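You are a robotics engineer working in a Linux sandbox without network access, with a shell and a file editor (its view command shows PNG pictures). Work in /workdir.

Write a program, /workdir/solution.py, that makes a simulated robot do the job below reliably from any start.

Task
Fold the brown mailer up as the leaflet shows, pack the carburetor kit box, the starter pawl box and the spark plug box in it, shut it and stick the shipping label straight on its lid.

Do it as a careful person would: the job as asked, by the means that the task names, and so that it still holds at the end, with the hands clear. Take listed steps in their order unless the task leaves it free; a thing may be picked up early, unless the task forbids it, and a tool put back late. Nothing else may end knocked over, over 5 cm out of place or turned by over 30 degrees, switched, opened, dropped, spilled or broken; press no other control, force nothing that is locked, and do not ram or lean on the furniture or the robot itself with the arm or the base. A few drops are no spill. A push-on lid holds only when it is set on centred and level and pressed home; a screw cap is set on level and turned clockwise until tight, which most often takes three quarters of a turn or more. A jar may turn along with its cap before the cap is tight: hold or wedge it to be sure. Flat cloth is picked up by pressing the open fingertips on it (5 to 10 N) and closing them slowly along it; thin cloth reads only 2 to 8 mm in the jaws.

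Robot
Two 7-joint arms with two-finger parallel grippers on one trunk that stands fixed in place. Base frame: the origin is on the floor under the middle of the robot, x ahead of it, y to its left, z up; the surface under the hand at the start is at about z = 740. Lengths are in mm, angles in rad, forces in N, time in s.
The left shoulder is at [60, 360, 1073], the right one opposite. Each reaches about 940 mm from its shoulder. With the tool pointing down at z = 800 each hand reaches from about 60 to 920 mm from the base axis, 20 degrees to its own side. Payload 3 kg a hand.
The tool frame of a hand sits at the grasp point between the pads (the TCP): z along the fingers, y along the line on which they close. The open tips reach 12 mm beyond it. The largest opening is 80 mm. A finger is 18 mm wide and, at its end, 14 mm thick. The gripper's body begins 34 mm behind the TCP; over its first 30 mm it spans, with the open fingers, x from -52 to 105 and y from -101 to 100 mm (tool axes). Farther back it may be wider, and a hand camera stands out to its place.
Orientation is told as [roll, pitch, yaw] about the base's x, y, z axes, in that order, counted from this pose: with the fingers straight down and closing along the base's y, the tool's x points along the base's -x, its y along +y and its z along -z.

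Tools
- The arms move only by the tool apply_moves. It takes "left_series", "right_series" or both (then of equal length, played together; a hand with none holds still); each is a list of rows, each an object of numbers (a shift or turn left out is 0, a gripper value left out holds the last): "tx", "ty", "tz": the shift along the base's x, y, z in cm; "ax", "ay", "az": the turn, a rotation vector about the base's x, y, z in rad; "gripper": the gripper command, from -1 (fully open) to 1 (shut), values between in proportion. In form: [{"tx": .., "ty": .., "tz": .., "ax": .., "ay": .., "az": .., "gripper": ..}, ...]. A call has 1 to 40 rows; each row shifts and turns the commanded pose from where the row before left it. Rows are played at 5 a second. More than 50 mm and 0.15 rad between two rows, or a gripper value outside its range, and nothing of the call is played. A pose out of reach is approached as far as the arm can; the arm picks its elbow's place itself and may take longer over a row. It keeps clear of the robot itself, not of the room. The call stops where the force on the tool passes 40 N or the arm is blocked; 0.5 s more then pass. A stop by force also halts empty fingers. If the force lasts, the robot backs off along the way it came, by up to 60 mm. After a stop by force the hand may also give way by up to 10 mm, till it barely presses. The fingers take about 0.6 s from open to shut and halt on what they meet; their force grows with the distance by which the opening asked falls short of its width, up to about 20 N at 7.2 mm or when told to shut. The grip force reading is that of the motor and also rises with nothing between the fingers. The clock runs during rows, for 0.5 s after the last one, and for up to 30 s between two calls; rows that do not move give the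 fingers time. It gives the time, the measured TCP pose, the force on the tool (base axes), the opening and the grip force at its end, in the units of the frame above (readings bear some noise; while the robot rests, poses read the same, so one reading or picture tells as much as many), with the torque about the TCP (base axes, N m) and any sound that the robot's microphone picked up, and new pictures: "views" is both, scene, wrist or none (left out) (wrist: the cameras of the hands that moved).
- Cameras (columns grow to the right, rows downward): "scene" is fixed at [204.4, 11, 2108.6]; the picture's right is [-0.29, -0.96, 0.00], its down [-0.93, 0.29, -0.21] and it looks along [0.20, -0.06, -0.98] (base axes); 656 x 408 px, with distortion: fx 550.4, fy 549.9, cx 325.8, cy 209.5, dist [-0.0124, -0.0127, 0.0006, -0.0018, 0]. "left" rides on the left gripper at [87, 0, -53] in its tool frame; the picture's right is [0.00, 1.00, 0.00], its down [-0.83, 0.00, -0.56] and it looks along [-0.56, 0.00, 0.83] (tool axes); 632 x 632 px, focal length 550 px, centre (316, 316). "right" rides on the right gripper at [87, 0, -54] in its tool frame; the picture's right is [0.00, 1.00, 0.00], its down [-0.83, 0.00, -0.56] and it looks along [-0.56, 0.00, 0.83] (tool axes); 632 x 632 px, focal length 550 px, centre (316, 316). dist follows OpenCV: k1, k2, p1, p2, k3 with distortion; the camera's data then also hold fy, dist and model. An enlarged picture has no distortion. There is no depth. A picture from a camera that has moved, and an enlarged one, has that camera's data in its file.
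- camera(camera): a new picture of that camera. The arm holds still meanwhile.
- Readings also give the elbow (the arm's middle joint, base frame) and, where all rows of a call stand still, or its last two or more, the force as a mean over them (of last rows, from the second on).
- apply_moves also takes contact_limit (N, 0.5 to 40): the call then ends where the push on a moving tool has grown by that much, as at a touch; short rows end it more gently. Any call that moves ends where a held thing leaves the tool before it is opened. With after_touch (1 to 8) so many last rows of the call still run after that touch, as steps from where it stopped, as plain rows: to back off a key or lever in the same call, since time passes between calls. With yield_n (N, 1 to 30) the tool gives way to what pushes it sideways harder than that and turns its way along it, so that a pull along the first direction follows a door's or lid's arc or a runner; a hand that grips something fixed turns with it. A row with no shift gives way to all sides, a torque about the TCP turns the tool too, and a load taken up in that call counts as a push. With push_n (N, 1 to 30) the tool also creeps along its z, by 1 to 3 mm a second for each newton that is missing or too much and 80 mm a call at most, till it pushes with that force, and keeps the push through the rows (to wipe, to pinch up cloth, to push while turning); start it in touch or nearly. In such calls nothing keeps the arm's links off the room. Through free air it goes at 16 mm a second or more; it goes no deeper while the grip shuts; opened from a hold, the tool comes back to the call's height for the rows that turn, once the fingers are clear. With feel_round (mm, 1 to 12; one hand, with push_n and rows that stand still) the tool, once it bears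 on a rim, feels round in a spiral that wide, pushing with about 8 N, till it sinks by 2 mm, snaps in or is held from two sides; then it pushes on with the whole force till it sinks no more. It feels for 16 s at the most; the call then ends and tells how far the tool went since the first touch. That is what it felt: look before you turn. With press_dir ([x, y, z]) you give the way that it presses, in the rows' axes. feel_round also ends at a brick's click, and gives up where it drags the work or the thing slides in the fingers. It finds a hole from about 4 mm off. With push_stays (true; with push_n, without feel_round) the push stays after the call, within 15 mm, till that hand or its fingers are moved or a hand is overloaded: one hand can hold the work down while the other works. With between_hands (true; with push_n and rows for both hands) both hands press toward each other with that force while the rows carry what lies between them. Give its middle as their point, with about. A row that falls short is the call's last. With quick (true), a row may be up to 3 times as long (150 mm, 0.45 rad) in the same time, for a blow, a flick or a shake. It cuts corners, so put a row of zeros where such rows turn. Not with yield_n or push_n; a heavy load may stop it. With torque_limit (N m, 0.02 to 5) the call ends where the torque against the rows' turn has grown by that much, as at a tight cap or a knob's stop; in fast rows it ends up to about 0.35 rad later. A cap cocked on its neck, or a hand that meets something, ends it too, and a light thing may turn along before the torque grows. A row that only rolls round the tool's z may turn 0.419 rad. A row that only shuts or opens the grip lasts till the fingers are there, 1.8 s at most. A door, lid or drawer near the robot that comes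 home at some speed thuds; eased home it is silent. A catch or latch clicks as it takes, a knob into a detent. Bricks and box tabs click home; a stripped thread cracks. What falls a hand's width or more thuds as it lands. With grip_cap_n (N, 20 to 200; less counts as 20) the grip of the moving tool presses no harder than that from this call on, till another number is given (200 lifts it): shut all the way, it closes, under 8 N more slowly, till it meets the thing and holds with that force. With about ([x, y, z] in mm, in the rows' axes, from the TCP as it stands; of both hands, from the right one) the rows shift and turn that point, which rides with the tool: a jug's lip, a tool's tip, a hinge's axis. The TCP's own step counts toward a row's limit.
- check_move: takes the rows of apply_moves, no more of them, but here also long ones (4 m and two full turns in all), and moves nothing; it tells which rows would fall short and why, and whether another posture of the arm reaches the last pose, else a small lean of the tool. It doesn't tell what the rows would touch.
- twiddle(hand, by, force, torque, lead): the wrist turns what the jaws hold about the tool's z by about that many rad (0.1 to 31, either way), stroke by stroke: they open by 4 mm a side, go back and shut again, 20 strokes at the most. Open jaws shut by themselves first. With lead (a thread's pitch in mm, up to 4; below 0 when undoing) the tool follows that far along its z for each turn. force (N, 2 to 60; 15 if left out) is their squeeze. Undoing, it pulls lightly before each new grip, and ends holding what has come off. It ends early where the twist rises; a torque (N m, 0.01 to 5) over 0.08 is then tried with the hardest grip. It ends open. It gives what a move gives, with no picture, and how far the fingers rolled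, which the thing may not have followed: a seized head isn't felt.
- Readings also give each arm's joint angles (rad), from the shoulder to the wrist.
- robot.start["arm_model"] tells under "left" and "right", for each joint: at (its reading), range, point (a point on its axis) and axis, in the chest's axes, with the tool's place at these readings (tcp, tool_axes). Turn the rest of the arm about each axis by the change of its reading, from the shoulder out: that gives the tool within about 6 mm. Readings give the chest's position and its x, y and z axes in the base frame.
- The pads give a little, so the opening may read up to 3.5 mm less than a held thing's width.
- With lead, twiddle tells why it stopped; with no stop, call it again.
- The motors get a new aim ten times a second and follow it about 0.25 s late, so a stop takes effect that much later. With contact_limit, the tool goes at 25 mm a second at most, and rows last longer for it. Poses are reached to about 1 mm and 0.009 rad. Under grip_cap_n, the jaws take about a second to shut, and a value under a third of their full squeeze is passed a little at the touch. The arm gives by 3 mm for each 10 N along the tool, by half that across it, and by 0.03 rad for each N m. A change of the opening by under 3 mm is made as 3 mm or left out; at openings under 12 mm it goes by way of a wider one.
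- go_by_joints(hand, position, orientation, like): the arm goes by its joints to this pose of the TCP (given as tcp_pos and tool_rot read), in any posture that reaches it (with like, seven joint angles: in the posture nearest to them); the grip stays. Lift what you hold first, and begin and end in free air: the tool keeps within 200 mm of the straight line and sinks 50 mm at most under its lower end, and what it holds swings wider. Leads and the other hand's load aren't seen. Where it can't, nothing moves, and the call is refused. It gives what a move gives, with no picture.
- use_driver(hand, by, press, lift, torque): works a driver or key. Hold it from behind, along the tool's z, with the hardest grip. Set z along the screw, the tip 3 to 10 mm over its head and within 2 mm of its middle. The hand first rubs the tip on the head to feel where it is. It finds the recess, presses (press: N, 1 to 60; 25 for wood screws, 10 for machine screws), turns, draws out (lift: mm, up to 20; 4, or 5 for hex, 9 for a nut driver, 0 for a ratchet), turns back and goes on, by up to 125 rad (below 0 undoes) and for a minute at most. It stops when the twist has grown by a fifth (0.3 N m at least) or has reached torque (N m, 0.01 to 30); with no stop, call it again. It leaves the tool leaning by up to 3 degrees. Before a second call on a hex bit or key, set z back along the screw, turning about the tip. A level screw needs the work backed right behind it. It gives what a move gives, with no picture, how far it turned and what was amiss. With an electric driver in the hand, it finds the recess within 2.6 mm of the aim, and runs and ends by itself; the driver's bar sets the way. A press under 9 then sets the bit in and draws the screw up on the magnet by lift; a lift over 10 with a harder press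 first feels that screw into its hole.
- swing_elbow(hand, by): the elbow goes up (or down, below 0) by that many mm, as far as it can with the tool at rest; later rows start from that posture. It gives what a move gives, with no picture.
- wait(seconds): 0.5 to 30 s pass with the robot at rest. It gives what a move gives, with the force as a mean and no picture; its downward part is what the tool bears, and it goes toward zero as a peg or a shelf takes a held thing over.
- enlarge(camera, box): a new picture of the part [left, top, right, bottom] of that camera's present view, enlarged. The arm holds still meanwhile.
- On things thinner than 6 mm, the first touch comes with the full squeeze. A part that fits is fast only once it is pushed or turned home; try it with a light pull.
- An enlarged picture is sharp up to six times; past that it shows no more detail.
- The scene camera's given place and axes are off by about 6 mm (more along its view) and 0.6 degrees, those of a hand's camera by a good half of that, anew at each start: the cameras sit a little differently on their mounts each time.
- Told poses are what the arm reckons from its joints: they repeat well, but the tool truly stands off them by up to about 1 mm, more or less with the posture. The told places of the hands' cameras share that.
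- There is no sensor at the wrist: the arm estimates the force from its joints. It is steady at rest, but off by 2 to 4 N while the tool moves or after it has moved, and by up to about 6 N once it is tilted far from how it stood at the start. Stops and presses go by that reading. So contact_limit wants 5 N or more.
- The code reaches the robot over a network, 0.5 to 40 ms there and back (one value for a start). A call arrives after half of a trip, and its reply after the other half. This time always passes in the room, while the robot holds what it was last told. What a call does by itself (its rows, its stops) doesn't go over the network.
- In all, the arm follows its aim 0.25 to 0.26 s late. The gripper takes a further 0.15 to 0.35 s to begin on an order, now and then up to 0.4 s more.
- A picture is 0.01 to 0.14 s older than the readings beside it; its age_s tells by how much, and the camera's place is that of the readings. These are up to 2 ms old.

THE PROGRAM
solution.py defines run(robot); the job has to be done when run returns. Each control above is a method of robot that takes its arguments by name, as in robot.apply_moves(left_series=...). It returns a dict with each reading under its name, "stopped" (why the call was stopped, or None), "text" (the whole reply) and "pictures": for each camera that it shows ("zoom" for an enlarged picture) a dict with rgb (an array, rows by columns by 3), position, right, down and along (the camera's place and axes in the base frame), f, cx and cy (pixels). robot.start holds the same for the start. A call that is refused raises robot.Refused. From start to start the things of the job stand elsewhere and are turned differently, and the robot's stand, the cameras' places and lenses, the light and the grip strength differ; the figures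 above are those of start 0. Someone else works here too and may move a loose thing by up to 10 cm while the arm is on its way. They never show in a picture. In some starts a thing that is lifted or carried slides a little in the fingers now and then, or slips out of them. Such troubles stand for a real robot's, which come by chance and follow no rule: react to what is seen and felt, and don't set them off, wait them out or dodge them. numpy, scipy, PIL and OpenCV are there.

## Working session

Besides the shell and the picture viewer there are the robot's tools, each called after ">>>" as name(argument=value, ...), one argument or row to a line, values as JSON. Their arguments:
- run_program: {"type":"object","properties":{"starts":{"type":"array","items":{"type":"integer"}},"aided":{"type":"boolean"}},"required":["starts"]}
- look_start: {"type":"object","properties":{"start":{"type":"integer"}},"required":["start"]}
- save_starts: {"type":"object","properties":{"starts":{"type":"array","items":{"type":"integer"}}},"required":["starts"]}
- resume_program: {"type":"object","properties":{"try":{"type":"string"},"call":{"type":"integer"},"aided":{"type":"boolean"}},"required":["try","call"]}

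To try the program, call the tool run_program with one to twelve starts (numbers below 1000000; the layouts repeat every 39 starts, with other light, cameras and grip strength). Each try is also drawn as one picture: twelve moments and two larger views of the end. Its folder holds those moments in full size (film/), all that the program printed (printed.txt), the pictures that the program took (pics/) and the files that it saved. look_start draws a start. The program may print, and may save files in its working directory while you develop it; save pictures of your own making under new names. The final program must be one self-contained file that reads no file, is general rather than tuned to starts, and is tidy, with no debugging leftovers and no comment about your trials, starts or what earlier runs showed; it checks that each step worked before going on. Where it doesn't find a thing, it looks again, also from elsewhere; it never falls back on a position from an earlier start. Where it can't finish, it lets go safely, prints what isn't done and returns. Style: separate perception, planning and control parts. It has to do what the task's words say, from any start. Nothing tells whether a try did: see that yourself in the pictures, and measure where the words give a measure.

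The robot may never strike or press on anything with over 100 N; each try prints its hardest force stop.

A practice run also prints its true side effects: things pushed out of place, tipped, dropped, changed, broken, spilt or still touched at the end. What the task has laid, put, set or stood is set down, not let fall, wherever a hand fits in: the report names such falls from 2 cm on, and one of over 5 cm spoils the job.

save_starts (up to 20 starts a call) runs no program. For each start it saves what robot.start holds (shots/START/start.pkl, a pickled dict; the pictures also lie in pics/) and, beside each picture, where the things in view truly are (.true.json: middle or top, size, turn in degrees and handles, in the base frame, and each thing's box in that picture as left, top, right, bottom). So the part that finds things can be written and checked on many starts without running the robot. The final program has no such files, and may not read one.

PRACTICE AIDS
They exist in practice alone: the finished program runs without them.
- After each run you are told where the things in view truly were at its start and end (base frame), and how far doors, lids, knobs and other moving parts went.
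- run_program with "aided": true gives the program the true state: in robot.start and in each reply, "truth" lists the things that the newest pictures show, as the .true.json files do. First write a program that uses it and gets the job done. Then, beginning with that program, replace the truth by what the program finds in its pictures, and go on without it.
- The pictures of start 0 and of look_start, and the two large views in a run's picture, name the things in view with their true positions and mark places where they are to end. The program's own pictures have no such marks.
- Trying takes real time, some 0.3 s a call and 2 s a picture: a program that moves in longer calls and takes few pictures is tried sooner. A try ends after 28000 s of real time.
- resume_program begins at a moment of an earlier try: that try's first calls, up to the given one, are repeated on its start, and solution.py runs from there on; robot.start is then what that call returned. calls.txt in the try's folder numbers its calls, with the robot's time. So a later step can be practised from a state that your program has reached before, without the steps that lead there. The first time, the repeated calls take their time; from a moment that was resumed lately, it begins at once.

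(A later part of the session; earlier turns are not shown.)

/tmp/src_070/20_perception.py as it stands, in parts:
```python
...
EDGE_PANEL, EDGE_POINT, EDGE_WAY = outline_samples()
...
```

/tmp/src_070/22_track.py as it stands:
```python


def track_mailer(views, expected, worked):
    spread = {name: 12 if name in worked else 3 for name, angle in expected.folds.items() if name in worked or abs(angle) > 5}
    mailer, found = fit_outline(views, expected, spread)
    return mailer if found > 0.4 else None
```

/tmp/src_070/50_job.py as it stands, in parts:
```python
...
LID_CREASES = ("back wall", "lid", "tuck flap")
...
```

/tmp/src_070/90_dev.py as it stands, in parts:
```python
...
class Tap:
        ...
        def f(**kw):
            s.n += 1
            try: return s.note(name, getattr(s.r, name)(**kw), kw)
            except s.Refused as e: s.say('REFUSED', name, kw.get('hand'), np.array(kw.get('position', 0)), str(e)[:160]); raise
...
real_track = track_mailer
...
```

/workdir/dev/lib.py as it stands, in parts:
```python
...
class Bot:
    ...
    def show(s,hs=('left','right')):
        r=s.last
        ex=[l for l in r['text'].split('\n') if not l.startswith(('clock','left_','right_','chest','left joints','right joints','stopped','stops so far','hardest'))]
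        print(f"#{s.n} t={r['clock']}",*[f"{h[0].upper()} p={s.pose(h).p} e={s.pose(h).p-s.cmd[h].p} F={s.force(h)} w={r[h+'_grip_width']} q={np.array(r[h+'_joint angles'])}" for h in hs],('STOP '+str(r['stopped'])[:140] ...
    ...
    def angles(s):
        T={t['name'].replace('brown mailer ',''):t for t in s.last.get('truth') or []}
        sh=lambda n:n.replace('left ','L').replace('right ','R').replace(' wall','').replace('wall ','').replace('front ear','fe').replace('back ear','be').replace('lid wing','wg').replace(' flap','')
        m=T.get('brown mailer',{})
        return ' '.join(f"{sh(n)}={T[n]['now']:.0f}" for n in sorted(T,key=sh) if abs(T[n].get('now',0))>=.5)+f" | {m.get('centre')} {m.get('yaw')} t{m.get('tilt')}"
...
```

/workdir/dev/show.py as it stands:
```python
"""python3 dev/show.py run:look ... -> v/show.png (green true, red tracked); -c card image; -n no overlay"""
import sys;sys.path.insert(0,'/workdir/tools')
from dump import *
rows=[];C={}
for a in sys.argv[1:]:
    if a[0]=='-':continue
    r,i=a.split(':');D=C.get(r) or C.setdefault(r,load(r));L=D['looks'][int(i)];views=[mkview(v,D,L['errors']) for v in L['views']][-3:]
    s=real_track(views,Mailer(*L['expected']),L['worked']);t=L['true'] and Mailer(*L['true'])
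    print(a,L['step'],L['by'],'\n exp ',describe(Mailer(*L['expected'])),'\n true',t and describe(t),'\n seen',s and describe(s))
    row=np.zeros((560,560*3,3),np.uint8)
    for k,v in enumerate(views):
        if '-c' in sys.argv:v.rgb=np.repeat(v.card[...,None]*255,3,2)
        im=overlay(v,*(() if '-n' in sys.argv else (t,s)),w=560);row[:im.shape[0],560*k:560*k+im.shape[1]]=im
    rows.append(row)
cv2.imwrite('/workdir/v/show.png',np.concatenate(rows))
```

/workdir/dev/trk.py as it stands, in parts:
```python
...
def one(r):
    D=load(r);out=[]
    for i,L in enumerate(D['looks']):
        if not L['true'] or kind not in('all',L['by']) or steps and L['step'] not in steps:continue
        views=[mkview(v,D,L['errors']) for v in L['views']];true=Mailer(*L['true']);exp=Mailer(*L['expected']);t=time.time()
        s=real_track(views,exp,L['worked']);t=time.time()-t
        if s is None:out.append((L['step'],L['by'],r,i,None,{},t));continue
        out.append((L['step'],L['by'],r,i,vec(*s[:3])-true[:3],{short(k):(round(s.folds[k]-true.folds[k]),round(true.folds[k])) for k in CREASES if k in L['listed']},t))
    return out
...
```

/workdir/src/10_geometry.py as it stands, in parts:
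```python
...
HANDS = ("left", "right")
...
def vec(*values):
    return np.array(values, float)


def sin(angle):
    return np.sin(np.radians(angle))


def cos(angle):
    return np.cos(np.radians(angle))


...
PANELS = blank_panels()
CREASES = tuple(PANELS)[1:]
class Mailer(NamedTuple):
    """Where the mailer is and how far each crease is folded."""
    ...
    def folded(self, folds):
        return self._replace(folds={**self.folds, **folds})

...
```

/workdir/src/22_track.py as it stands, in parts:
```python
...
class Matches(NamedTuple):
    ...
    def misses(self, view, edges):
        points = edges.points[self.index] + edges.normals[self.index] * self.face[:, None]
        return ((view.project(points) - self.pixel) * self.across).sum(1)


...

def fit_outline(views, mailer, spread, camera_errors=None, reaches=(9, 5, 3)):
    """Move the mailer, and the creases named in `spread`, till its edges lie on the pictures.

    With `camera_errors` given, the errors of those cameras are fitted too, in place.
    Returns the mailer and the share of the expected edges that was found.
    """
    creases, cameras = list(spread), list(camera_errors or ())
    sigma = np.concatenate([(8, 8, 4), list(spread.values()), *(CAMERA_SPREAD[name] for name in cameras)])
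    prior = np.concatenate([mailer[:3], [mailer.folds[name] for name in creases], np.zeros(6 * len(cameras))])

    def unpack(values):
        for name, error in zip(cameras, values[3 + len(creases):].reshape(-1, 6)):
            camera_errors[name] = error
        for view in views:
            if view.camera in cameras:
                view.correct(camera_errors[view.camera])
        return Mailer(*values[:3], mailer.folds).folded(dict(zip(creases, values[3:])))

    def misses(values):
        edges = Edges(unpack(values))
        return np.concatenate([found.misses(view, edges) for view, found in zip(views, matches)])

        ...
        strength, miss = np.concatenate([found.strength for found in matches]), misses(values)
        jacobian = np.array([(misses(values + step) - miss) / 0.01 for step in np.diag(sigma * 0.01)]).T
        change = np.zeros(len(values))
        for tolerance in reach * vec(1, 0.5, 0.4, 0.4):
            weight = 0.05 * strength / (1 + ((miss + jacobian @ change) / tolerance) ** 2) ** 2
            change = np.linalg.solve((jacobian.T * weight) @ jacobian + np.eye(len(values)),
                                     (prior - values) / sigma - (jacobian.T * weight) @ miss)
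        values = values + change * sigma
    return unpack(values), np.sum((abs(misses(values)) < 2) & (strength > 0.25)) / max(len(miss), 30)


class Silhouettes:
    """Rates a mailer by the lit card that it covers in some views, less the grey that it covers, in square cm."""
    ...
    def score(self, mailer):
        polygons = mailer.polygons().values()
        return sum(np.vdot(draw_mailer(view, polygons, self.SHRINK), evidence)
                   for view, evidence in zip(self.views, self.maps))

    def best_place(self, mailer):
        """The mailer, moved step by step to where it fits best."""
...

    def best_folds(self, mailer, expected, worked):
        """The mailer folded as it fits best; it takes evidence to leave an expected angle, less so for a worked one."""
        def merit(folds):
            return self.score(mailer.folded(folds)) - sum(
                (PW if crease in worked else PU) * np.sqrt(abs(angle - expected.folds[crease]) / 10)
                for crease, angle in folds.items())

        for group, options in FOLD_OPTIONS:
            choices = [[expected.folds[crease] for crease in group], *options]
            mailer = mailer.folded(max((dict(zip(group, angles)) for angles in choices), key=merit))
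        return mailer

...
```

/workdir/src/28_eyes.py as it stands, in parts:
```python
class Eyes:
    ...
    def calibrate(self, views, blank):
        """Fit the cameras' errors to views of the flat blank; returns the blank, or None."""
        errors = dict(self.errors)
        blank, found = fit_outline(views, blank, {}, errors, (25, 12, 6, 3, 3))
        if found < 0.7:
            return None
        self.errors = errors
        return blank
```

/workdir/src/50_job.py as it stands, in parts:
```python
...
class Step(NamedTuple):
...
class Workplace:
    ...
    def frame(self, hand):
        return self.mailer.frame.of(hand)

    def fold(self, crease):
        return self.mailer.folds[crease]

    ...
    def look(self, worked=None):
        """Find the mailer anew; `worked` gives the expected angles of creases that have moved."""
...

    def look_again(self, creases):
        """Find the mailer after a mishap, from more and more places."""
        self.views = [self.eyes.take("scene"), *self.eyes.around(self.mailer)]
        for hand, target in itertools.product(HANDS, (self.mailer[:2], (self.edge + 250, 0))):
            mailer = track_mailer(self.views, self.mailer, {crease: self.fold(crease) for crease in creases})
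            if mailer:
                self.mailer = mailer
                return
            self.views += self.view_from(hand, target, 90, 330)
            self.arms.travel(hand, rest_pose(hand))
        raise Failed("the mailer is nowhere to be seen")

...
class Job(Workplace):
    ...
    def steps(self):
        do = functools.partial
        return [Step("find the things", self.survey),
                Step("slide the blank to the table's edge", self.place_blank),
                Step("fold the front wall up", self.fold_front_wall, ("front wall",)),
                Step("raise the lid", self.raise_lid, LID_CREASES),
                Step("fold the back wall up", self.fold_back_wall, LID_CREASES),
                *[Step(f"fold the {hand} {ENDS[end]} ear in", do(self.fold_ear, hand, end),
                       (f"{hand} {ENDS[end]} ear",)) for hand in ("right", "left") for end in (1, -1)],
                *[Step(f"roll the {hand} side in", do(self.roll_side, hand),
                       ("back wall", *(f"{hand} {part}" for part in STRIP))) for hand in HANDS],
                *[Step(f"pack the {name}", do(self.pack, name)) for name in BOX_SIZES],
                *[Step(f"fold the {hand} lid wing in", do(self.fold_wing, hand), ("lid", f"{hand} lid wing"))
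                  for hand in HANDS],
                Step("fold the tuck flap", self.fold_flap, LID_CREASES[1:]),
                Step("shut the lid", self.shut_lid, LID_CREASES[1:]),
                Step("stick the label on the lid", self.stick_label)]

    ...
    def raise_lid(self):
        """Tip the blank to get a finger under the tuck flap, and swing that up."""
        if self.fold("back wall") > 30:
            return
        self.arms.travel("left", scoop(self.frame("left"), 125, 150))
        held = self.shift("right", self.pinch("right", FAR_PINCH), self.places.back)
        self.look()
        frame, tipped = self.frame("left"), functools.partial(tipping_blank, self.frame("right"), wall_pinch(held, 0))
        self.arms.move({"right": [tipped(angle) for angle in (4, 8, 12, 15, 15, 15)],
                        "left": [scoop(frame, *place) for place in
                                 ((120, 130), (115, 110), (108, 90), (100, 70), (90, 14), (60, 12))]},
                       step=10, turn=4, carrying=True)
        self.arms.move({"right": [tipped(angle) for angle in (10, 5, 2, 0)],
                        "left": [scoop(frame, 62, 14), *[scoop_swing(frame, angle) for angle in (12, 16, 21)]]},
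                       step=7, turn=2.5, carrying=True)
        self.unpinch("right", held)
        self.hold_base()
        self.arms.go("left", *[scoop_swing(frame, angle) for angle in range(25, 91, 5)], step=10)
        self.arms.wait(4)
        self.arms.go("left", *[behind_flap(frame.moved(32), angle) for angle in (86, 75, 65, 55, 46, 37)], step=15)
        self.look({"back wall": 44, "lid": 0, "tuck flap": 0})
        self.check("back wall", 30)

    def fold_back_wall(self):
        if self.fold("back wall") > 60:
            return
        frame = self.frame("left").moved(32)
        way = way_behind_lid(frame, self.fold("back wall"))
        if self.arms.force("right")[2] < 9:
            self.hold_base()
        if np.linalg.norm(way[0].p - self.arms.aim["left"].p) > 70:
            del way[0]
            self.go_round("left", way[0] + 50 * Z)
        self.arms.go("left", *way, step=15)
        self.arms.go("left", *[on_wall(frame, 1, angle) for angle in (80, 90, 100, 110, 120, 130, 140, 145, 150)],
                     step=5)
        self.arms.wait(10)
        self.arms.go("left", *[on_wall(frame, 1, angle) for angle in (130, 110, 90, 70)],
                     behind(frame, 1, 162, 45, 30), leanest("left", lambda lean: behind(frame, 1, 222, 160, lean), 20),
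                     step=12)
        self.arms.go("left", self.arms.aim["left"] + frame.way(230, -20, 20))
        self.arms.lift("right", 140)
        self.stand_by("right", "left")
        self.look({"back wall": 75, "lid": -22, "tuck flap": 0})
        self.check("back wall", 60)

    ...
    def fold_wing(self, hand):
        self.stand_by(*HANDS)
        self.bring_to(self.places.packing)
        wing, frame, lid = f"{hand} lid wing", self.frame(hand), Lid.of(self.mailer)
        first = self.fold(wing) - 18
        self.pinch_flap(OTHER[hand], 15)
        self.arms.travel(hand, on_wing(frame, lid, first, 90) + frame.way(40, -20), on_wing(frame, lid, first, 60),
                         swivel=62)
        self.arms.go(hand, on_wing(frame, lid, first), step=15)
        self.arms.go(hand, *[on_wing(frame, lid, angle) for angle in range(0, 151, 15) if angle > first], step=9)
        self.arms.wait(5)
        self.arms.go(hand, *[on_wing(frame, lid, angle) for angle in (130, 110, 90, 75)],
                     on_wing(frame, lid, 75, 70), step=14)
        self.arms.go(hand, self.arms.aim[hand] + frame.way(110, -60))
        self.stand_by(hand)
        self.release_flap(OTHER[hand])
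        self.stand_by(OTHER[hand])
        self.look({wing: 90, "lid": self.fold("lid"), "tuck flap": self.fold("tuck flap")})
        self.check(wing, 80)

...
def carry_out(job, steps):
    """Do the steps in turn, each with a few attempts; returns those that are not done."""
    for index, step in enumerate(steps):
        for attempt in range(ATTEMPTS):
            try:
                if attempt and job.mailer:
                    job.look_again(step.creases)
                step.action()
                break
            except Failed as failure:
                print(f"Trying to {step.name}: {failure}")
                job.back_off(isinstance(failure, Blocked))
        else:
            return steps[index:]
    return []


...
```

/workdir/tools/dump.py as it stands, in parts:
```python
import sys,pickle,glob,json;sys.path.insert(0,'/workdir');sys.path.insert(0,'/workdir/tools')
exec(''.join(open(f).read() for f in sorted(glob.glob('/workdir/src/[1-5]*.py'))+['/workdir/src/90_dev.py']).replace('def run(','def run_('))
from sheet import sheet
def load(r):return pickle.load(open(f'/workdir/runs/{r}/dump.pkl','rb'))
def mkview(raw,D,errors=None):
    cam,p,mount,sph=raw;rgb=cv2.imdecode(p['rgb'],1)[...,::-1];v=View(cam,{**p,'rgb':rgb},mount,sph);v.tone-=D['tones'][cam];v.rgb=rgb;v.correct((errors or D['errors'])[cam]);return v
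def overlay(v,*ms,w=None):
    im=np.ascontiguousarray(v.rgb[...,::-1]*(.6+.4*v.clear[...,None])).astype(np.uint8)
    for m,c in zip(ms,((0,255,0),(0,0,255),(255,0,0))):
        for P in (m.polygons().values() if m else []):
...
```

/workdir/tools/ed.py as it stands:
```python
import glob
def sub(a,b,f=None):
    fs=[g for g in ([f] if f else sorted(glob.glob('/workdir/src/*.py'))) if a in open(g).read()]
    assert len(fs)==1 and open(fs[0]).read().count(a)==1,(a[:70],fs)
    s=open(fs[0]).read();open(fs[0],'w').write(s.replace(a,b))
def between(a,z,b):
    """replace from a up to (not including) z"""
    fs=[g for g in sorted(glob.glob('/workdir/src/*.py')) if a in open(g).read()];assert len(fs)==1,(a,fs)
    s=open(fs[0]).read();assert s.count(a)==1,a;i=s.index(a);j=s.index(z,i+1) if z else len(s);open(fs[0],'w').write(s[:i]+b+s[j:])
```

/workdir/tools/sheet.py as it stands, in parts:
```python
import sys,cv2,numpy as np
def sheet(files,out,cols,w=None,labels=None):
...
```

View /workdir/v/show.png

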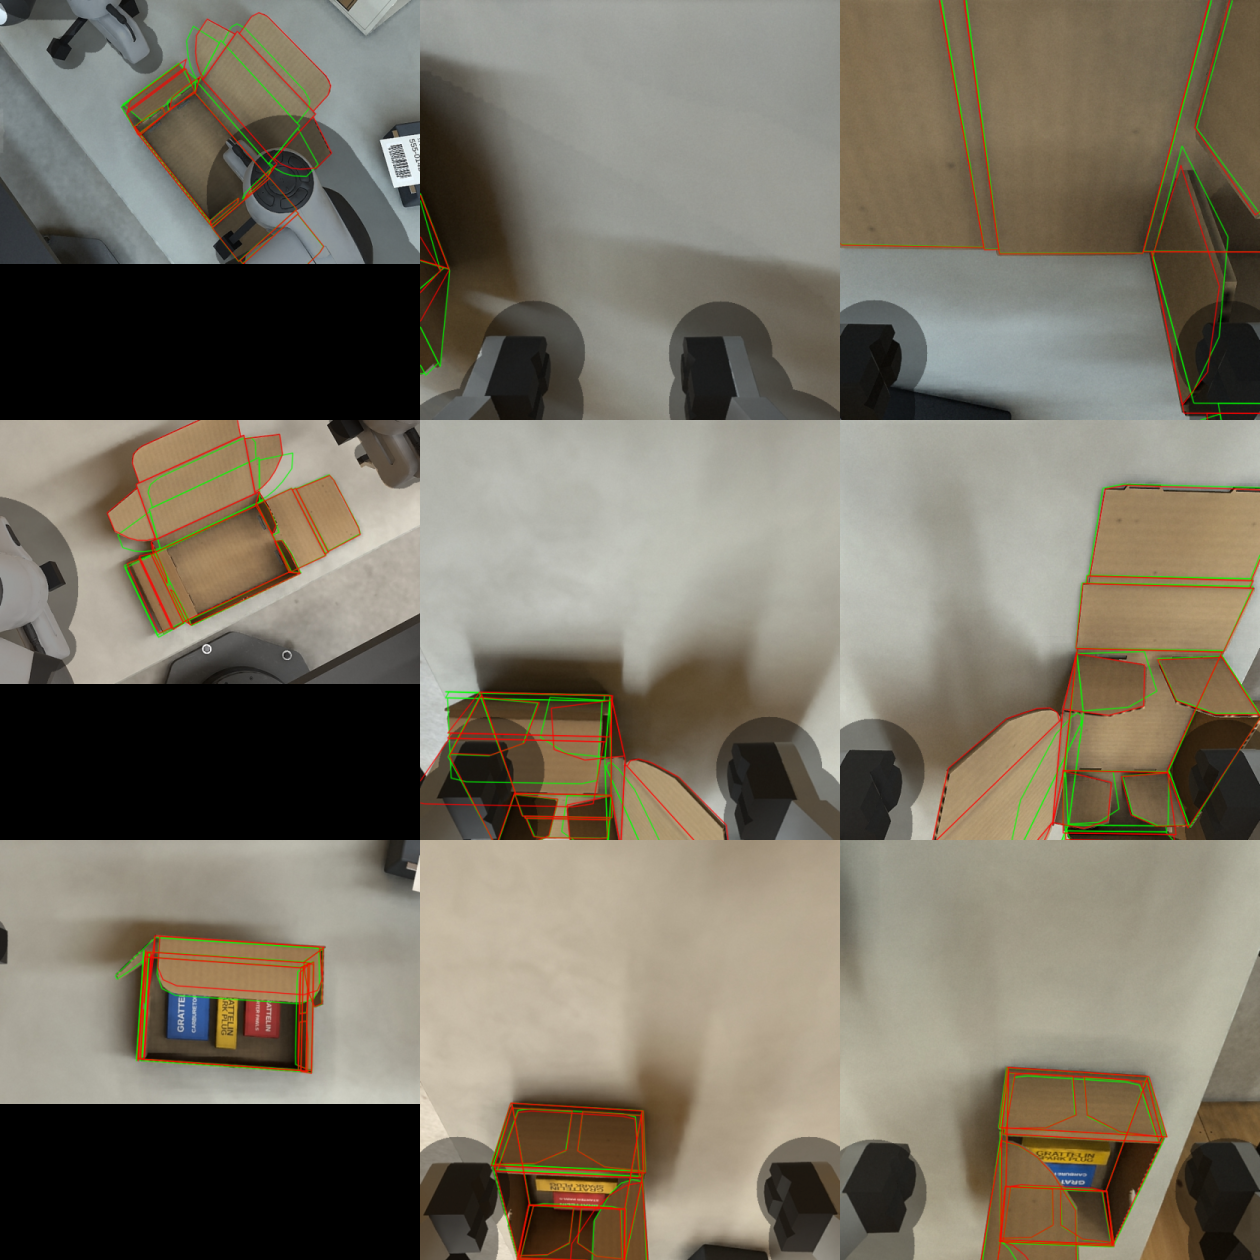

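```bash
cd /workdir; python3 - <<'E'
import sys;sys.path.insert(0,'tools')
from ed import *
sub('''    Returns the mailer and the share of the expected edges that was found.
''','')
sub('''    return unpack(values), np.sum((abs(misses(values)) < 2) & (strength > 0.25)) / max(len(miss), 30)''',
'''    return Fit(unpack(values), np.sum((abs(misses(values)) < 2) & (strength > 0.25)), max(len(miss), 30))''')
sub('''def fit_outline(''','''class Fit(NamedTuple):
    """A fitted mailer, and how many of the edge points that should be in sight were found."""

    mailer: Mailer
    found: int
    sought: int

    @property
    def share(self):
        return self.found / self.sought

    @property
    def support(self):
        return self.found - 0.45 * self.sought


def fit_outline(''')
sub('''        blank, found = fit_outline(views, blank, {}, errors, (25, 12, 6, 3, 3))
        if found < 0.7:
            return None
        self.errors = errors
        return blank''','''        fit = fit_outline(views, blank, {}, errors, (25, 12, 6, 3, 3))
        if fit.share < 0.6:
            return None
        self.errors = errors
        return fit.mailer''')
between('    def best_folds','','''    def other_folds(self, mailer, options):
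        """The few of the options that fit best, if one of them clearly fits better than the mailer as it is."""
        gains = vec(*(self.score(mailer.folded(folds)) for folds in options)) - self.score(mailer)
        return [options[index] for index in np.argsort(-gains)[:7] if gains[index] > max(gains.max() / 4, 4)]


STRIP = ("outer wall", "wall top", "inner wall")
ANGLES = range(0, 101, 10)
FOLD_OPTIONS = [[{"back wall": wall, "lid": lid} for wall in ANGLES for lid in range(-40, 91, 10)],
                *[[{f"{hand} {part}": angle for part, angle in zip(STRIP, (outer, curl, curl))}
                   for outer in ANGLES[:-1] for curl in range(0, 91, 15)] for hand in HANDS],
                *[[{crease: angle} for angle in ANGLES] for crease in CREASES
                  if crease.endswith(("front wall", "ear", "wing", "flap"))]]


def track_mailer(views, expected, doubtful):
    """The mailer as the views show it, or None; the `doubtful` creases may be far from their expected angles."""
    def fitted(guess, *reaches):
        spread = {crease: 12 if crease in doubtful else 3 for crease, angle in guess.folds.items()
                  if abs(angle) > 5 or crease in doubtful and abs(guess.folds.get(PANELS[crease].parent, 0)) > 5}
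        return fit_outline(views, guess, spread, reaches=(*reaches, 9, 5, 3))

    silhouettes = Silhouettes(views, expected.frame.origin)
    fit = fitted(expected)
    for _ in range(2):
        if fit.share < 0.6:
            guesses = (fit.mailer, silhouettes.best_place(expected._replace(folds=fit.mailer.folds)))
            fit = max(fit, *(fitted(guess, 18) for guess in guesses), key=lambda fit: fit.support)
        for options in FOLD_OPTIONS:
            if not options[0].keys().isdisjoint(doubtful):
                others = [fitted(fit.mailer.folded(folds)) for folds in silhouettes.other_folds(fit.mailer, options)]
                fit = max([fit, *others], key=lambda other: other.support + 5 * (other is fit))
        if fit.share >= 0.6:
            break
    global LAST;LAST=fit
    return fit.mailer if fit.share > 0.45 else None
''')
sub('track_mailer(self.views, self.mailer, {crease: self.fold(crease) for crease in creases})','track_mailer(self.views, self.mailer, CREASES)')
sub('def look_again(self, creases):','def look_again(self):')
sub('job.look_again(step.creases)','job.look_again()')
E
sed -i "s/s=real_track(views,exp,L\['worked'\])/s=real_track(views,exp,CREASES if L['by']=='look_again' else L['worked'])/" dev/trk.py
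sed -i "s/s=real_track(views,Mailer(\*L\['expected'\]),L\['worked'\])/s=real_track(views,Mailer(*L['expected']),CREASES if L['by']=='look_again' else L['worked'])/" dev/show.py
time OMP_NUM_THREADS=1 python3 dev/trk.py 070 all | grep -v confirm
```

```text
1 look 43 lost 0 mean [0.2 0.  0.1] max [1.9 2.3 0.5]  0.5s
1 look_again 2 lost 0 mean [0.9 0.6 0.3] max [1.9 0.9 0.5]  1.3s
2 look 11 lost 0 mean [ 0.5  0.2 -0. ] max [1.4 1.7 0.3] Rfe:4..8 Lfe:4..8 0.2s
      070_start32 9 [0.5 0.9 0.3] {'front': (14, 72)}
3 look 23 lost 0 mean [ 0.1  0.1 -0. ] max [2.2 1.8 0.5] lid:-3..0 tuck:-1..100 2.2s
      070_start19 8 [ 0.4  0.7 -0.5] {'tuck': (100, 1)}
3 look_again 2 lost 0 mean [0.2 0.4 0.1] max [0.4 0.5 0.2]  1.2s
4 look 6 lost 0 mean [-0.  -0.3  0.1] max [0.9 1.2 0.5] tuck:-3..-3 0.4s
4 look_again 4 lost 0 mean [ 0.5  0.4 -0. ] max [1.2 1.  0.2] Lfe:-4..1 Lbe:1..3 2.3s
5 look 10 lost 0 mean [ 0.1 -0.1  0.1] max [1.2 1.  0.4]  0.4s
6 look 6 lost 0 mean [-0.   0.3  0.1] max [1.6 1.1 0.7]  0.3s
7 look 6 lost 0 mean [-0.1 -0.5 -0. ] max [1.3 1.4 0.3]  0.3s
8 look 6 lost 0 mean [-0.5 -0.4  0. ] max [1.6 1.  0.2] back:-3..-1 Lfe:-3..2 0.3s
      070_start2 24 [ 0.3 -1.4  0.2] {'back': (14, 77)}
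      070_start23 25 [-0.3 -2.5 -0.3] {'back': (15, 76)}
      070_start23 27 [-0.2 -0.7 -0.3] {'back': (20, 72)}
9 look 21 lost 0 mean [ 0.  -0.1  0. ] max [2.6 2.3 0.6] back:-3..22 Rbe:-3..2 Ltop:-37..9 Linner:-56..1 Lbe:-2..3 Louter:-6..13 2.0s
      070_start2 25 [ 0.  -2.3  0.1] {'back': (15, 76)}
      070_start23 28 [ 0.1 -1.4 -0.5] {'back': (22, 72)}
      070_start23 29 [ 2.6  1.2 -0.3] {'Ltop': (-37, 45), 'Linner': (-56, 58)}
9 look_again 2 lost 0 mean [ 0.3 -0.2  0. ] max [0.7 0.8 0.4] Rbe:1..3 Ltop:5..26 Linner:-6..20 Lwg:1..3 3.7s
      070_start23 24 [-0.1  0.4 -0.3] {'Ltop': (26, 45), 'Linner': (20, 58)}
10 look 8 lost 0 mean [-0.1  0.6 -0. ] max [1.  1.2 0.5] Rtop:0..7 Rinner:-4..0 Rbe:-4..-4 lid:4..4 0.4s
10 look_again 1 lost 0 mean [0.4 0.3 0.1] max [0.4 0.3 0.1] Rbe:-3..-3 Rtop:-6..-6 Rinner:7..7 2.1s
11 look 6 lost 0 mean [-0.6  0.8  0.1] max [1.3 1.7 0.2] lid:-1..5 Rbe:-4..0 back:-4..0 Louter:1..3 0.5s
12 look 3 lost 0 mean [-0.4  0.4 -0.1] max [1.3 1.2 0.1]  0.1s
13 look 3 lost 0 mean [-0.5  0.8 -0. ] max [1.1 1.4 0.1]  0.2s
14 look 3 lost 0 mean [-0.4  0.2 -0.1] max [0.9 1.  0.4] Lwg:3..5 0.5s
15 look 3 lost 0 mean [ 0.2  0.2 -0. ] max [1.  0.7 0.2]  0.3s
16 look 3 lost 0 mean [-0.1  0.2 -0.4] max [0.9 0.8 0.7] back:1..3 lid:-5..-3 0.3s
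17 look 1 lost 0 mean [-1.1  0.2  0.2] max [1.1 0.2 0.2] Rwg:117..117 Louter:5..5 1.6s
      070_start14 42 [-1.1  0.2  0.2] {'Rwg': (117, -30)}
17 look_again 3 lost 0 mean [-0.4  0.5  0.1] max [1.7 0.9 0.1] tuck:-44..-5 Rtop:-3..2 Rwg:-1..47 Ltop:-12..-1 Linner:-10..0 Lwg:-3..35 Rbe:4..4 Lfe:-4..-4 Lbe:-4..-4 2.9s
      070_start20 40 [-0.5  0.3 -0.1] {'tuck': (-44, 83), 'Lwg': (35, 46)}
      070_start27 40 [1.1 0.9 0.1] {'tuck': (-30, 82), 'Rwg': (47, 44)}
real	0m44.642s
user	1m27.110s
sys	0m0.458s
```

```bash
cd /workdir; python3 - <<'E'
import sys;sys.path.insert(0,'tools')
from ed import *
between('class Fit(NamedTuple)','def fit_outline(','''class Fit(NamedTuple):
    """A fitted mailer, and for each edge point that should be in sight, its panel and whether it was found."""

    mailer: Mailer
    panels: np.ndarray
    found: np.ndarray

    @property
    def share(self):
        return self.found.sum() / max(len(self.found), 30)

    @property
    def support(self):
        return np.sum(self.found - 0.45)

    def explains(self, creases):
        return np.sum(self.found[np.isin(self.panels, [1 + CREASES.index(name) for name in creases])] - 0.6) > -2


''')
sub('''    return Fit(unpack(values), np.sum((abs(misses(values)) < 2) & (strength > 0.25)), max(len(miss), 30))''',
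'''    return Fit(unpack(values), EDGE_PANEL[np.concatenate([found.index for found in matches])],
               (abs(misses(values)) < 2) & (strength > 0.25))''')
between('    def other_folds','','''    def other_folds(self, fit, options):
        """The options that fit best, where the edges or the silhouette speak against the present folds."""
        gains = vec(*(self.score(fit.mailer.folded(folds)) for folds in options)) - self.score(fit.mailer)
        least = 4 if fit.explains(options[0]) else -6
        return [options[index] for index in np.argsort(-gains)[:9] if gains[index] > least]


STRIP = ("outer wall", "wall top", "inner wall")
FOLD_OPTIONS = [[{"back wall": wall, "lid": lid} for wall in range(0, 91, 10) for lid in range(-40, 91, 10)],
                *[[{f"{hand} {part}": angle for part, angle in zip(STRIP, (outer, curl, curl))}
                   for outer in range(0, 91, 10) for curl in range(0, 91, 15)] for hand in HANDS],
                *[[{crease: angle} for angle in range(-30 * crease.endswith("wing"), 106, 15)] for crease in CREASES
                  if crease.endswith(("front wall", "ear", "wing", "flap"))]]


def track_mailer(views, expected, doubtful):
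    """The mailer as the views show it, or None; the `doubtful` creases may be far from their expected angles."""
    def fitted(guess, *reaches):
        spread = {crease: 12 if crease in doubtful else 3 for crease, angle in guess.folds.items() if abs(angle) > 5}
        return fit_outline(views, guess, spread, reaches=(*reaches, 9, 5, 3))

    silhouettes = Silhouettes(views, expected.frame.origin)
    fit = fitted(expected)
    for _ in range(2):
        if fit.share < 0.6:
            guesses = (fit.mailer, silhouettes.best_place(expected._replace(folds=fit.mailer.folds)))
            fit = max(fit, *(fitted(guess, 18) for guess in guesses), key=lambda other: other.support)
        placed = fit.share >= 0.6
        for options in FOLD_OPTIONS:
            if not options[0].keys().isdisjoint(doubtful):
                others = [fitted(fit.mailer.folded(folds)) for folds in silhouettes.other_folds(fit, options)]
                fit = max([fit, *others], key=lambda other: other.support + 5 * (other is fit))
        if placed:
            break
    global LAST;LAST=fit
    return fit.mailer if fit.share > 0.45 else None
''')
sub('self.look({"back wall": 44, "lid": 0, "tuck flap": 0})','self.look({"back wall": 44})')
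sub('self.look({"back wall": 75, "lid": -22, "tuck flap": 0})','self.look({"back wall": 75, "lid": -22})')
sub('self.look({wing: 90, "lid": self.fold("lid"), "tuck flap": self.fold("tuck flap")})','self.look({wing: 88, "lid": self.fold("lid")})')
E
sed -i "s/CREASES if L\['by'\]=='look_again' else L\['worked'\]/CREASES if L['by']=='look_again' else [k for k in L['worked'] if k!='tuck flap' or L['step']>15]/" dev/trk.py dev/show.py
time OMP_NUM_THREADS=1 python3 dev/trk.py 070 all | grep -v confirm
```

```text
1 look 43 lost 0 mean [0.2 0.  0.1] max [1.9 2.3 0.5]  0.8s
1 look_again 2 lost 0 mean [0.9 0.6 0.3] max [1.9 0.9 0.5]  2.3s
2 look 11 lost 0 mean [ 0.5  0.2 -0. ] max [1.4 1.7 0.3] Rfe:4..8 Lfe:4..8 0.5s
      070_start32 9 [0.5 0.9 0.3] {'front': (14, 72)}
3 look 23 lost 0 mean [ 0.1  0.  -0. ] max [2.3 1.8 0.5]  1.8s
3 look_again 2 lost 0 mean [0.2 0.4 0.1] max [0.4 0.5 0.2]  1.5s
4 look 6 lost 0 mean [-0.  -0.2  0.1] max [0.9 1.2 0.5]  0.5s
4 look_again 4 lost 0 mean [ 0.4  0.5 -0.1] max [1.1 1.3 0.3] Lfe:0..4 Rfe:0..5 3.9s
5 look 10 lost 0 mean [ 0.1 -0.1  0.1] max [1.2 1.  0.4]  0.5s
6 look 6 lost 0 mean [-0.   0.3  0.1] max [1.6 1.1 0.7]  0.5s
7 look 6 lost 0 mean [-0.1 -0.5 -0. ] max [1.3 1.4 0.3]  0.5s
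8 look 6 lost 0 mean [-0.5 -0.4  0. ] max [1.6 1.  0.2] back:-3..-1 Lfe:-3..2 0.5s
      070_start2 24 [ 0.3 -1.4  0.2] {'back': (14, 77)}
      070_start23 25 [-0.3 -2.5 -0.3] {'back': (15, 76)}
      070_start23 27 [-0.2 -0.7 -0.3] {'back': (20, 72)}
9 look 21 lost 0 mean [ 0.  -0.1  0. ] max [2.4 2.3 0.7] back:-3..22 Rbe:-3..2 Ltop:0..9 Linner:-10..1 Lbe:-2..3 Louter:-6..2 3.1s
      070_start2 25 [ 0.  -2.3  0.1] {'back': (15, 76)}
      070_start23 28 [ 0.1 -1.4 -0.5] {'back': (22, 72)}
9 look_again 2 lost 0 mean [ 0.4 -0.1  0. ] max [0.7 0.7 0.4] Rbe:1..3 Ltop:4..4 Linner:-7..-6 4.9s
10 look 8 lost 0 mean [-0.1  0.6 -0. ] max [1.  1.2 0.5] Rtop:0..7 Rinner:-4..0 Rbe:-4..-4 lid:4..4 0.6s
10 look_again 1 lost 0 mean [0.4 0.2 0.1] max [0.4 0.2 0.1] Rbe:-3..-3 Rtop:-6..-6 Rinner:7..7 3.6s
11 look 6 lost 0 mean [-0.6  0.8  0.1] max [1.3 1.7 0.2] lid:-1..5 Rbe:-4..0 back:-4..0 Louter:1..3 0.8s
12 look 3 lost 0 mean [-0.4  0.4 -0.1] max [1.3 1.2 0.1]  0.2s
13 look 3 lost 0 mean [-0.5  0.8 -0. ] max [1.1 1.4 0.1]  0.2s
14 look 3 lost 0 mean [-0.4  0.2 -0.1] max [1.  1.  0.4] Lwg:4..5 0.7s
15 look 3 lost 0 mean [ 0.1  0.3 -0. ] max [1.  0.8 0.1]  0.6s
16 look 3 lost 0 mean [-0.1  0.2 -0.4] max [0.9 0.8 0.7] back:1..3 lid:-5..-3 0.6s
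17 look 1 lost 0 mean [-1.1  0.2  0.2] max [1.1 0.2 0.2] Rwg:117..117 Louter:5..5 2.0s
      070_start14 42 [-1.1  0.2  0.2] {'Rwg': (117, -30)}
17 look_again 3 lost 0 mean [-0.4  0.5  0. ] max [1.7 0.9 0.1] tuck:-45..-5 Rtop:-3..2 Rwg:-1..47 Ltop:-13..-1 Linner:-10..0 Lwg:-3..24 Rbe:4..4 Lfe:-4..-4 Lbe:-4..-4 8.0s
      070_start20 40 [-0.5  0.3 -0.1] {'tuck': (-45, 83), 'Lwg': (24, 46)}
      070_start27 40 [1.1 0.9 0.1] {'tuck': (-30, 82), 'Rwg': (47, 44)}
real	1m9.233s
user	2m12.598s
sys	0m0.732s
```

```bash
cd /workdir; OMP_NUM_THREADS=1 python3 dev/show.py 070_start20:40 070_start27:40 && python3 -c "
import cv2;im=cv2.imread('/workdir/v/show.png');cv2.imwrite('/workdir/v/show.png',cv2.resize(im,None,fx=.9,fy=.9,interpolation=cv2.INTER_AREA))"
```

```text
070_start20:40 17 look_again 
 exp  439.7 98.0 -90.6 front=90 back=90 lid=-27 tuck=62 Rfe=90 Rbe=90 Router=90 Rtop=83 Rinner=96 Rwg=87 Lfe=90 Lbe=90 Louter=90 Ltop=80 Linner=99 Lwg=87 
 true 431.0 77.0 -95.1 front=90 back=90 tuck=83 Rfe=90 Rbe=90 Router=90 Rtop=83 Rinner=96 Rwg=86 Lfe=90 Lbe=90 Louter=90 Ltop=83 Linner=99 Lwg=46 
 seen 430.3 77.3 -95.2 front=91 back=89 tuck=38 Rfe=87 Rbe=92 Router=89 Rtop=78 Rinner=93 Rwg=86 Lfe=75 Lbe=90 Louter=92 Ltop=70 Linner=86 Lwg=80
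070_start27:40 17 look_again 
 exp  392.7 -21.5 -89.5 front=90 back=90 lid=-28 tuck=63 Rfe=90 Rbe=90 Router=90 Rtop=86 Rinner=94 Rwg=88 Lfe=90 Lbe=90 Louter=90 Ltop=81 Linner=98 Lwg=87 
 true 384.0 -1.4 -87.1 front=90 back=90 tuck=82 Rfe=90 Rbe=90 Router=90 Rtop=86 Rinner=94 Rwg=44 Lfe=90 Lbe=90 Louter=90 Ltop=81 Linner=99 Lwg=87 
 seen 385.2 -0.7 -87.0 front=76 back=89 tuck=53 Rfe=87 Rbe=86 Router=91 Rtop=88 Rinner=98 Rwg=92 Lfe=86 Lbe=90 Louter=91 Ltop=70 Linner=89 Lwg=84
```

View /workdir/v/show.png

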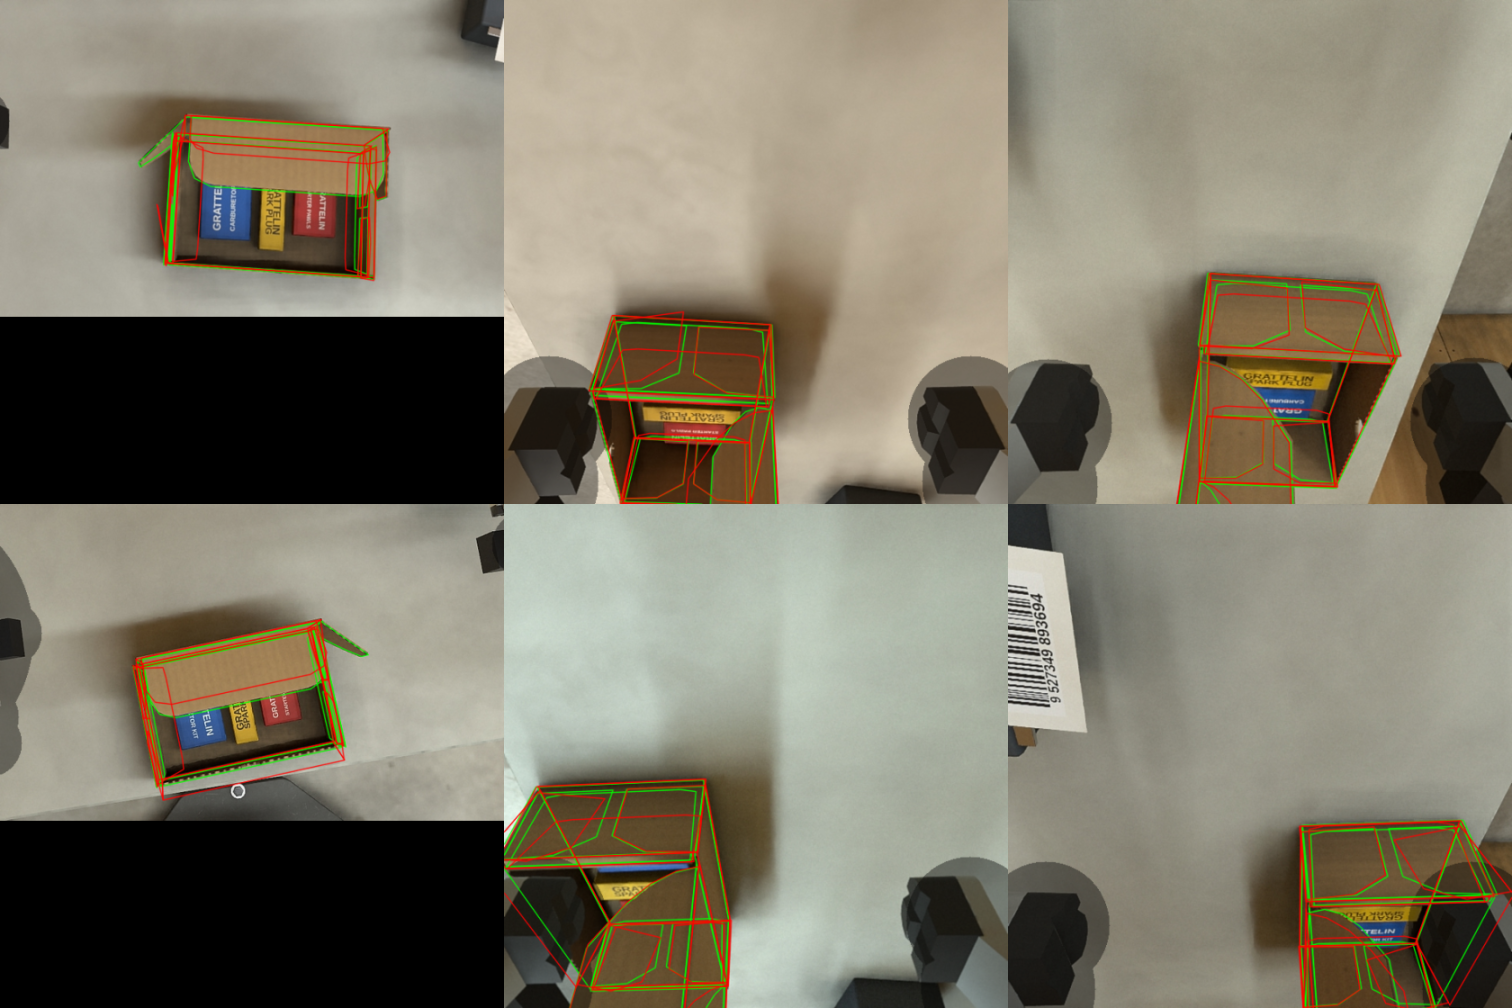

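```bash
cd /workdir; python3 - <<'E'
import sys;sys.path.insert(0,'tools')
from ed import *
sub('track_mailer(self.views, self.mailer, CREASES)','track_mailer(self.views, self.mailer, creases)')
sub('def look_again(self):','def look_again(self, creases):')
sub('job.look_again()','job.look_again(step.creases)')
sub('''                fit = max([fit, *others], key=lambda other: other.support + 5 * (other is fit))''',
'''                fit = max([fit, *others], key=lambda other: other.support + silhouettes.score(other.mailer) / 4
                          + 6 * (other is fit))''')
sub('Step("shut the lid", self.shut_lid, LID_CREASES[1:])','Step("shut the lid", self.shut_lid, (*LID_CREASES[1:], "left lid wing", "right lid wing"))')
E
sed -i "s/CREASES if L\['by'\]=='look_again'/Job.steps(Job.__new__(Job))[L['step']].creases if L['by']=='look_again'/" dev/trk.py dev/show.py
time OMP_NUM_THREADS=1 python3 dev/trk.py 070 all | grep -v confirm | grep -B1 -e '^   ' -e again
```

```text
1 look 43 lost 0 mean [0.2 0.  0.1] max [1.9 2.3 0.5]  0.7s
1 look_again 2 lost 0 mean [0.9 0.6 0.3] max [1.9 0.9 0.5]  0.9s
2 look 11 lost 0 mean [ 0.5  0.2 -0. ] max [1.4 1.7 0.3] Rfe:4..8 Lfe:4..8 0.4s
      070_start32 9 [0.5 0.9 0.3] {'front': (14, 72)}
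3 look 23 lost 0 mean [ 0.1  0.  -0. ] max [2.3 1.8 0.5]  1.4s
3 look_again 2 lost 0 mean [0.1 0.5 0.1] max [0.2 0.5 0.2]  0.6s
4 look 6 lost 0 mean [-0.  -0.2  0.1] max [0.9 1.2 0.5]  0.4s
4 look_again 4 lost 0 mean [ 0.3  0.3 -0. ] max [1.2 1.  0.3]  1.9s
--
8 look 6 lost 0 mean [-0.5 -0.4  0. ] max [1.6 1.  0.2] back:-3..-1 Lfe:-3..2 0.4s
      070_start2 24 [ 0.3 -1.4  0.2] {'back': (14, 77)}
      070_start23 25 [-0.3 -2.5 -0.3] {'back': (15, 76)}
      070_start23 27 [-0.2 -0.7 -0.3] {'back': (20, 72)}
9 look 21 lost 0 mean [ 0.  -0.1  0. ] max [2.4 2.3 0.7] back:-3..22 Rbe:-3..2 Ltop:0..9 Linner:-10..1 Lbe:-2..3 Louter:-6..2 2.6s
      070_start2 25 [ 0.  -2.3  0.1] {'back': (15, 76)}
      070_start23 28 [ 0.1 -1.4 -0.5] {'back': (22, 72)}
9 look_again 2 lost 0 mean [ 0.4 -0.1  0. ] max [0.7 0.6 0.3] Rbe:1..3 Ltop:3..4 Linner:-8..-6 5.5s
10 look 8 lost 0 mean [-0.1  0.6 -0. ] max [1.  1.2 0.5] Rtop:0..7 Rinner:-4..0 Rbe:-4..-4 lid:4..4 0.5s
10 look_again 1 lost 0 mean [0.4 0.2 0.2] max [0.4 0.2 0.2] Rtop:-6..-6 Rinner:6..6 2.0s
--
17 look 1 lost 0 mean [-1.1  0.2  0.2] max [1.1 0.2 0.2] Rwg:117..117 Louter:5..5 1.2s
      070_start14 42 [-1.1  0.2  0.2] {'Rwg': (117, -30)}
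17 look_again 3 lost 0 mean [-0.3  0.3  0. ] max [1.7 0.5 0.1] tuck:-48..-5 Rtop:0..3 Rwg:0..48 Ltop:-3..0 Lwg:-3..33 2.7s
      070_start20 40 [-0.6  0.1 -0.1] {'tuck': (-48, 83), 'Lwg': (33, 46)}
      070_start27 40 [1.2 0.5 0.1] {'tuck': (-28, 82), 'Rwg': (48, 44)}
real	0m44.965s
user	1m27.718s
sys	0m0.487s
```

```bash
cd /workdir; cat > /tmp/a.py <<'E'
import sys;sys.path.insert(0,'/workdir/tools')
from dump import *
for r in ('070_start20','070_start27'):
    D=load(r);L=D['looks'][40];views=[mkview(v,D,L['errors']) for v in L['views']];t=Mailer(*L['true']);S=Silhouettes(views,t.frame.origin)
    print([v.camera for v in views])
    for c in ('tuck flap','left lid wing' if r[-1]=='0' else 'right lid wing'):
        for a in range(30,106,15):
            m=t.folded({c:a});f=fit_outline(views,m,{c:12,'lid':12});k=f.panels==1+CREASES.index(c)
            print(c,a,round(f.mailer.folds[c]),'reg',round(S.score(m)),'sup',round(f.support),f.found[k].sum(),k.sum(),round(f.share,2))
E
OMP_NUM_THREADS=1 python3 /tmp/a.py
```

```text
['scene', 'scene', 'left', 'right']
tuck flap 30 30 reg 487 sup 209 29 47 0.76
tuck flap 45 45 reg 488 sup 212 29 47 0.76
tuck flap 60 62 reg 488 sup 218 29 47 0.78
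tuck flap 75 81 reg 488 sup 235 46 47 0.8
tuck flap 90 87 reg 488 sup 235 47 47 0.8
tuck flap 105 106 reg 488 sup 232 44 47 0.8
left lid wing 30 36 reg 486 sup 222 13 33 0.78
left lid wing 45 47 reg 489 sup 243 31 32 0.81
left lid wing 60 61 reg 482 sup 230 21 32 0.8
left lid wing 75 73 reg 484 sup 227 20 32 0.79
left lid wing 90 86 reg 484 sup 232 25 31 0.8
left lid wing 105 104 reg 484 sup 226 13 20 0.79
['scene', 'scene', 'left', 'right']
tuck flap 30 30 reg 356 sup 243 28 47 0.87
tuck flap 45 45 reg 355 sup 244 29 47 0.88
tuck flap 60 62 reg 355 sup 243 28 47 0.88
tuck flap 75 80 reg 355 sup 263 46 47 0.92
tuck flap 90 88 reg 356 sup 266 47 47 0.92
tuck flap 105 101 reg 356 sup 264 45 47 0.92
right lid wing 30 45 reg 345 sup 263 31 32 0.92
right lid wing 45 46 reg 356 sup 265 32 32 0.92
right lid wing 60 47 reg 347 sup 266 31 32 0.92
right lid wing 75 76 reg 344 sup 253 17 28 0.9
right lid wing 90 92 reg 352 sup 252 14 23 0.91
right lid wing 105 105 reg 353 sup 252 11 18 0.91
```

```bash
cd /workdir; sed -i 's/for name in creases\])\] - 0.6) > -2/for name in creases])] - 0.85) > -2/' src/22_track.py
time OMP_NUM_THREADS=1 python3 dev/trk.py 070 all | grep -v confirm | grep -B1 -e '^   ' -e again
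cat > dev/rob.py <<'E'
"""tracker from wrong expectations: moved poses, and folds that did not happen"""
import sys;sys.path.insert(0,'/workdir/tools')
from dump import *
import multiprocessing as mp
cv2.setNumThreads(1)
def one(r):
    D=load(r.split('/')[-1]);out=[];rng=np.random.default_rng(1)
    for i,L in enumerate(D['looks']):
        if not L['true'] or L['step']<2 or L['by']=='look_again':continue
        if L['step']<9 and rng.random()<.6:continue
        views=[mkview(v,D,L['errors']) for v in L['views']];true=Mailer(*L['true']);exp=Mailer(*L['expected']);a=rng.uniform(0,360);d=rng.uniform(15,100);off=vec(d*cos(a),d*sin(a),rng.uniform(-12,12))
        s=real_track(views,Mailer(*(exp[:3]+off),exp.folds),[k for k in L['worked'] if k!='tuck flap' or L['step']>15])
        out.append((L['step'],L['by'],r[-2:],i,off,s and vec(*s[:3])-true[:3],round(LAST.share,2)))
    return out
R=sorted((x for o in mp.Pool(2).map(one,sorted(glob.glob(f'runs/{sys.argv[1]}*')),1) for x in o),key=lambda x:x[:4])
for x in R:
    if x[5] is None or abs(x[5]).max()>3:print(*x)
print(len(R),np.percentile([x[6] for x in R if x[5] is not None and abs(x[5]).max()<3],(0,2,10,50)))
E
time OMP_NUM_THREADS=1 python3 dev/rob.py 070
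```

```text
1 look 43 lost 0 mean [0.2 0.  0.1] max [1.9 2.3 0.5]  0.5s
1 look_again 2 lost 0 mean [0.9 0.6 0.3] max [1.9 0.9 0.5]  0.6s
2 look 11 lost 0 mean [ 0.5  0.2 -0. ] max [1.4 1.7 0.3] Rfe:4..8 Lfe:4..8 0.4s
      070_start32 9 [0.5 0.9 0.3] {'front': (14, 72)}
3 look 23 lost 0 mean [ 0.1  0.  -0. ] max [2.3 1.8 0.5] lid:-3..-1 1.2s
3 look_again 2 lost 0 mean [0.1 0.5 0.1] max [0.2 0.5 0.2]  0.4s
4 look 6 lost 0 mean [-0.  -0.2  0.1] max [0.9 1.2 0.5]  0.4s
4 look_again 4 lost 0 mean [ 0.3  0.3 -0. ] max [1.2 1.  0.3]  1.3s
--
8 look 6 lost 0 mean [-0.4 -0.4  0. ] max [1.6 1.  0.2] back:-3..1 Lfe:-3..2 1.0s
      070_start2 24 [ 0.3 -1.4  0.2] {'back': (14, 77)}
      070_start23 25 [-0.3 -2.5 -0.3] {'back': (15, 76)}
      070_start23 27 [-0.2 -0.7 -0.3] {'back': (20, 72)}
9 look 21 lost 0 mean [ 0.  -0.1  0. ] max [2.4 2.3 0.7] back:-2..22 Rbe:-3..2 Ltop:-1..9 Linner:-10..1 Lbe:-2..3 Louter:-8..2 2.3s
      070_start2 25 [ 0.  -2.3  0.1] {'back': (15, 76)}
      070_start23 28 [ 0.1 -1.4 -0.5] {'back': (22, 72)}
9 look_again 2 lost 0 mean [ 0.4 -0.1  0. ] max [0.7 0.6 0.3] Rbe:1..3 Ltop:3..4 Linner:-8..-6 5.6s
10 look 8 lost 0 mean [-0.1  0.6 -0. ] max [1.  1.2 0.5] Rtop:0..7 Rinner:-4..0 Rbe:-4..-4 lid:4..4 0.6s
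10 look_again 1 lost 0 mean [0.4 0.2 0.2] max [0.4 0.2 0.2] Rtop:-6..-6 Rinner:6..6 1.7s
--
17 look 1 lost 0 mean [-1.1  0.2  0.2] max [1.1 0.2 0.2] Rwg:117..117 Louter:5..5 1.2s
      070_start14 42 [-1.1  0.2  0.2] {'Rwg': (117, -30)}
17 look_again 3 lost 0 mean [-0.4  0.4 -0. ] max [1.7 0.8 0.2] tuck:-5..0 Rtop:0..3 Ltop:-3..0 Lwg:-3..34 4.1s
      070_start20 40 [-0.6  0.1 -0.2] {'Lwg': (34, 46)}
real	0m51.642s
user	1m39.649s
sys	0m0.559s
multiprocessing.pool.RemoteTraceback: 
"""
Traceback (most recent call last):
  File "/workdir/dev/rob.py", line 13, in one
    out.append((L['step'],L['by'],r[-2:],i,off,s and vec(*s[:3])-true[:3],round(LAST.share,2)))
                                                                                ^^^^
NameError: name 'LAST' is not defined
"""

The above exception was the direct cause of the following exception:

Traceback (most recent call last):
  File "/workdir/dev/rob.py", line 15, in <module>
    R=sorted((x for o in mp.Pool(2).map(one,sorted(glob.glob(f'runs/{sys.argv[1]}*')),1) for x in o),key=lambda x:x[:4])
                         ~~~~~~~~~~~~~~^^^^^^^^^^^^^^^^^^^^^^^^^^^^^^^^^^^^^^^^^^^^^^^^^
NameError: name 'LAST' is not defined

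real	0m4.352s
user	0m7.693s
sys	0m0.250s
```

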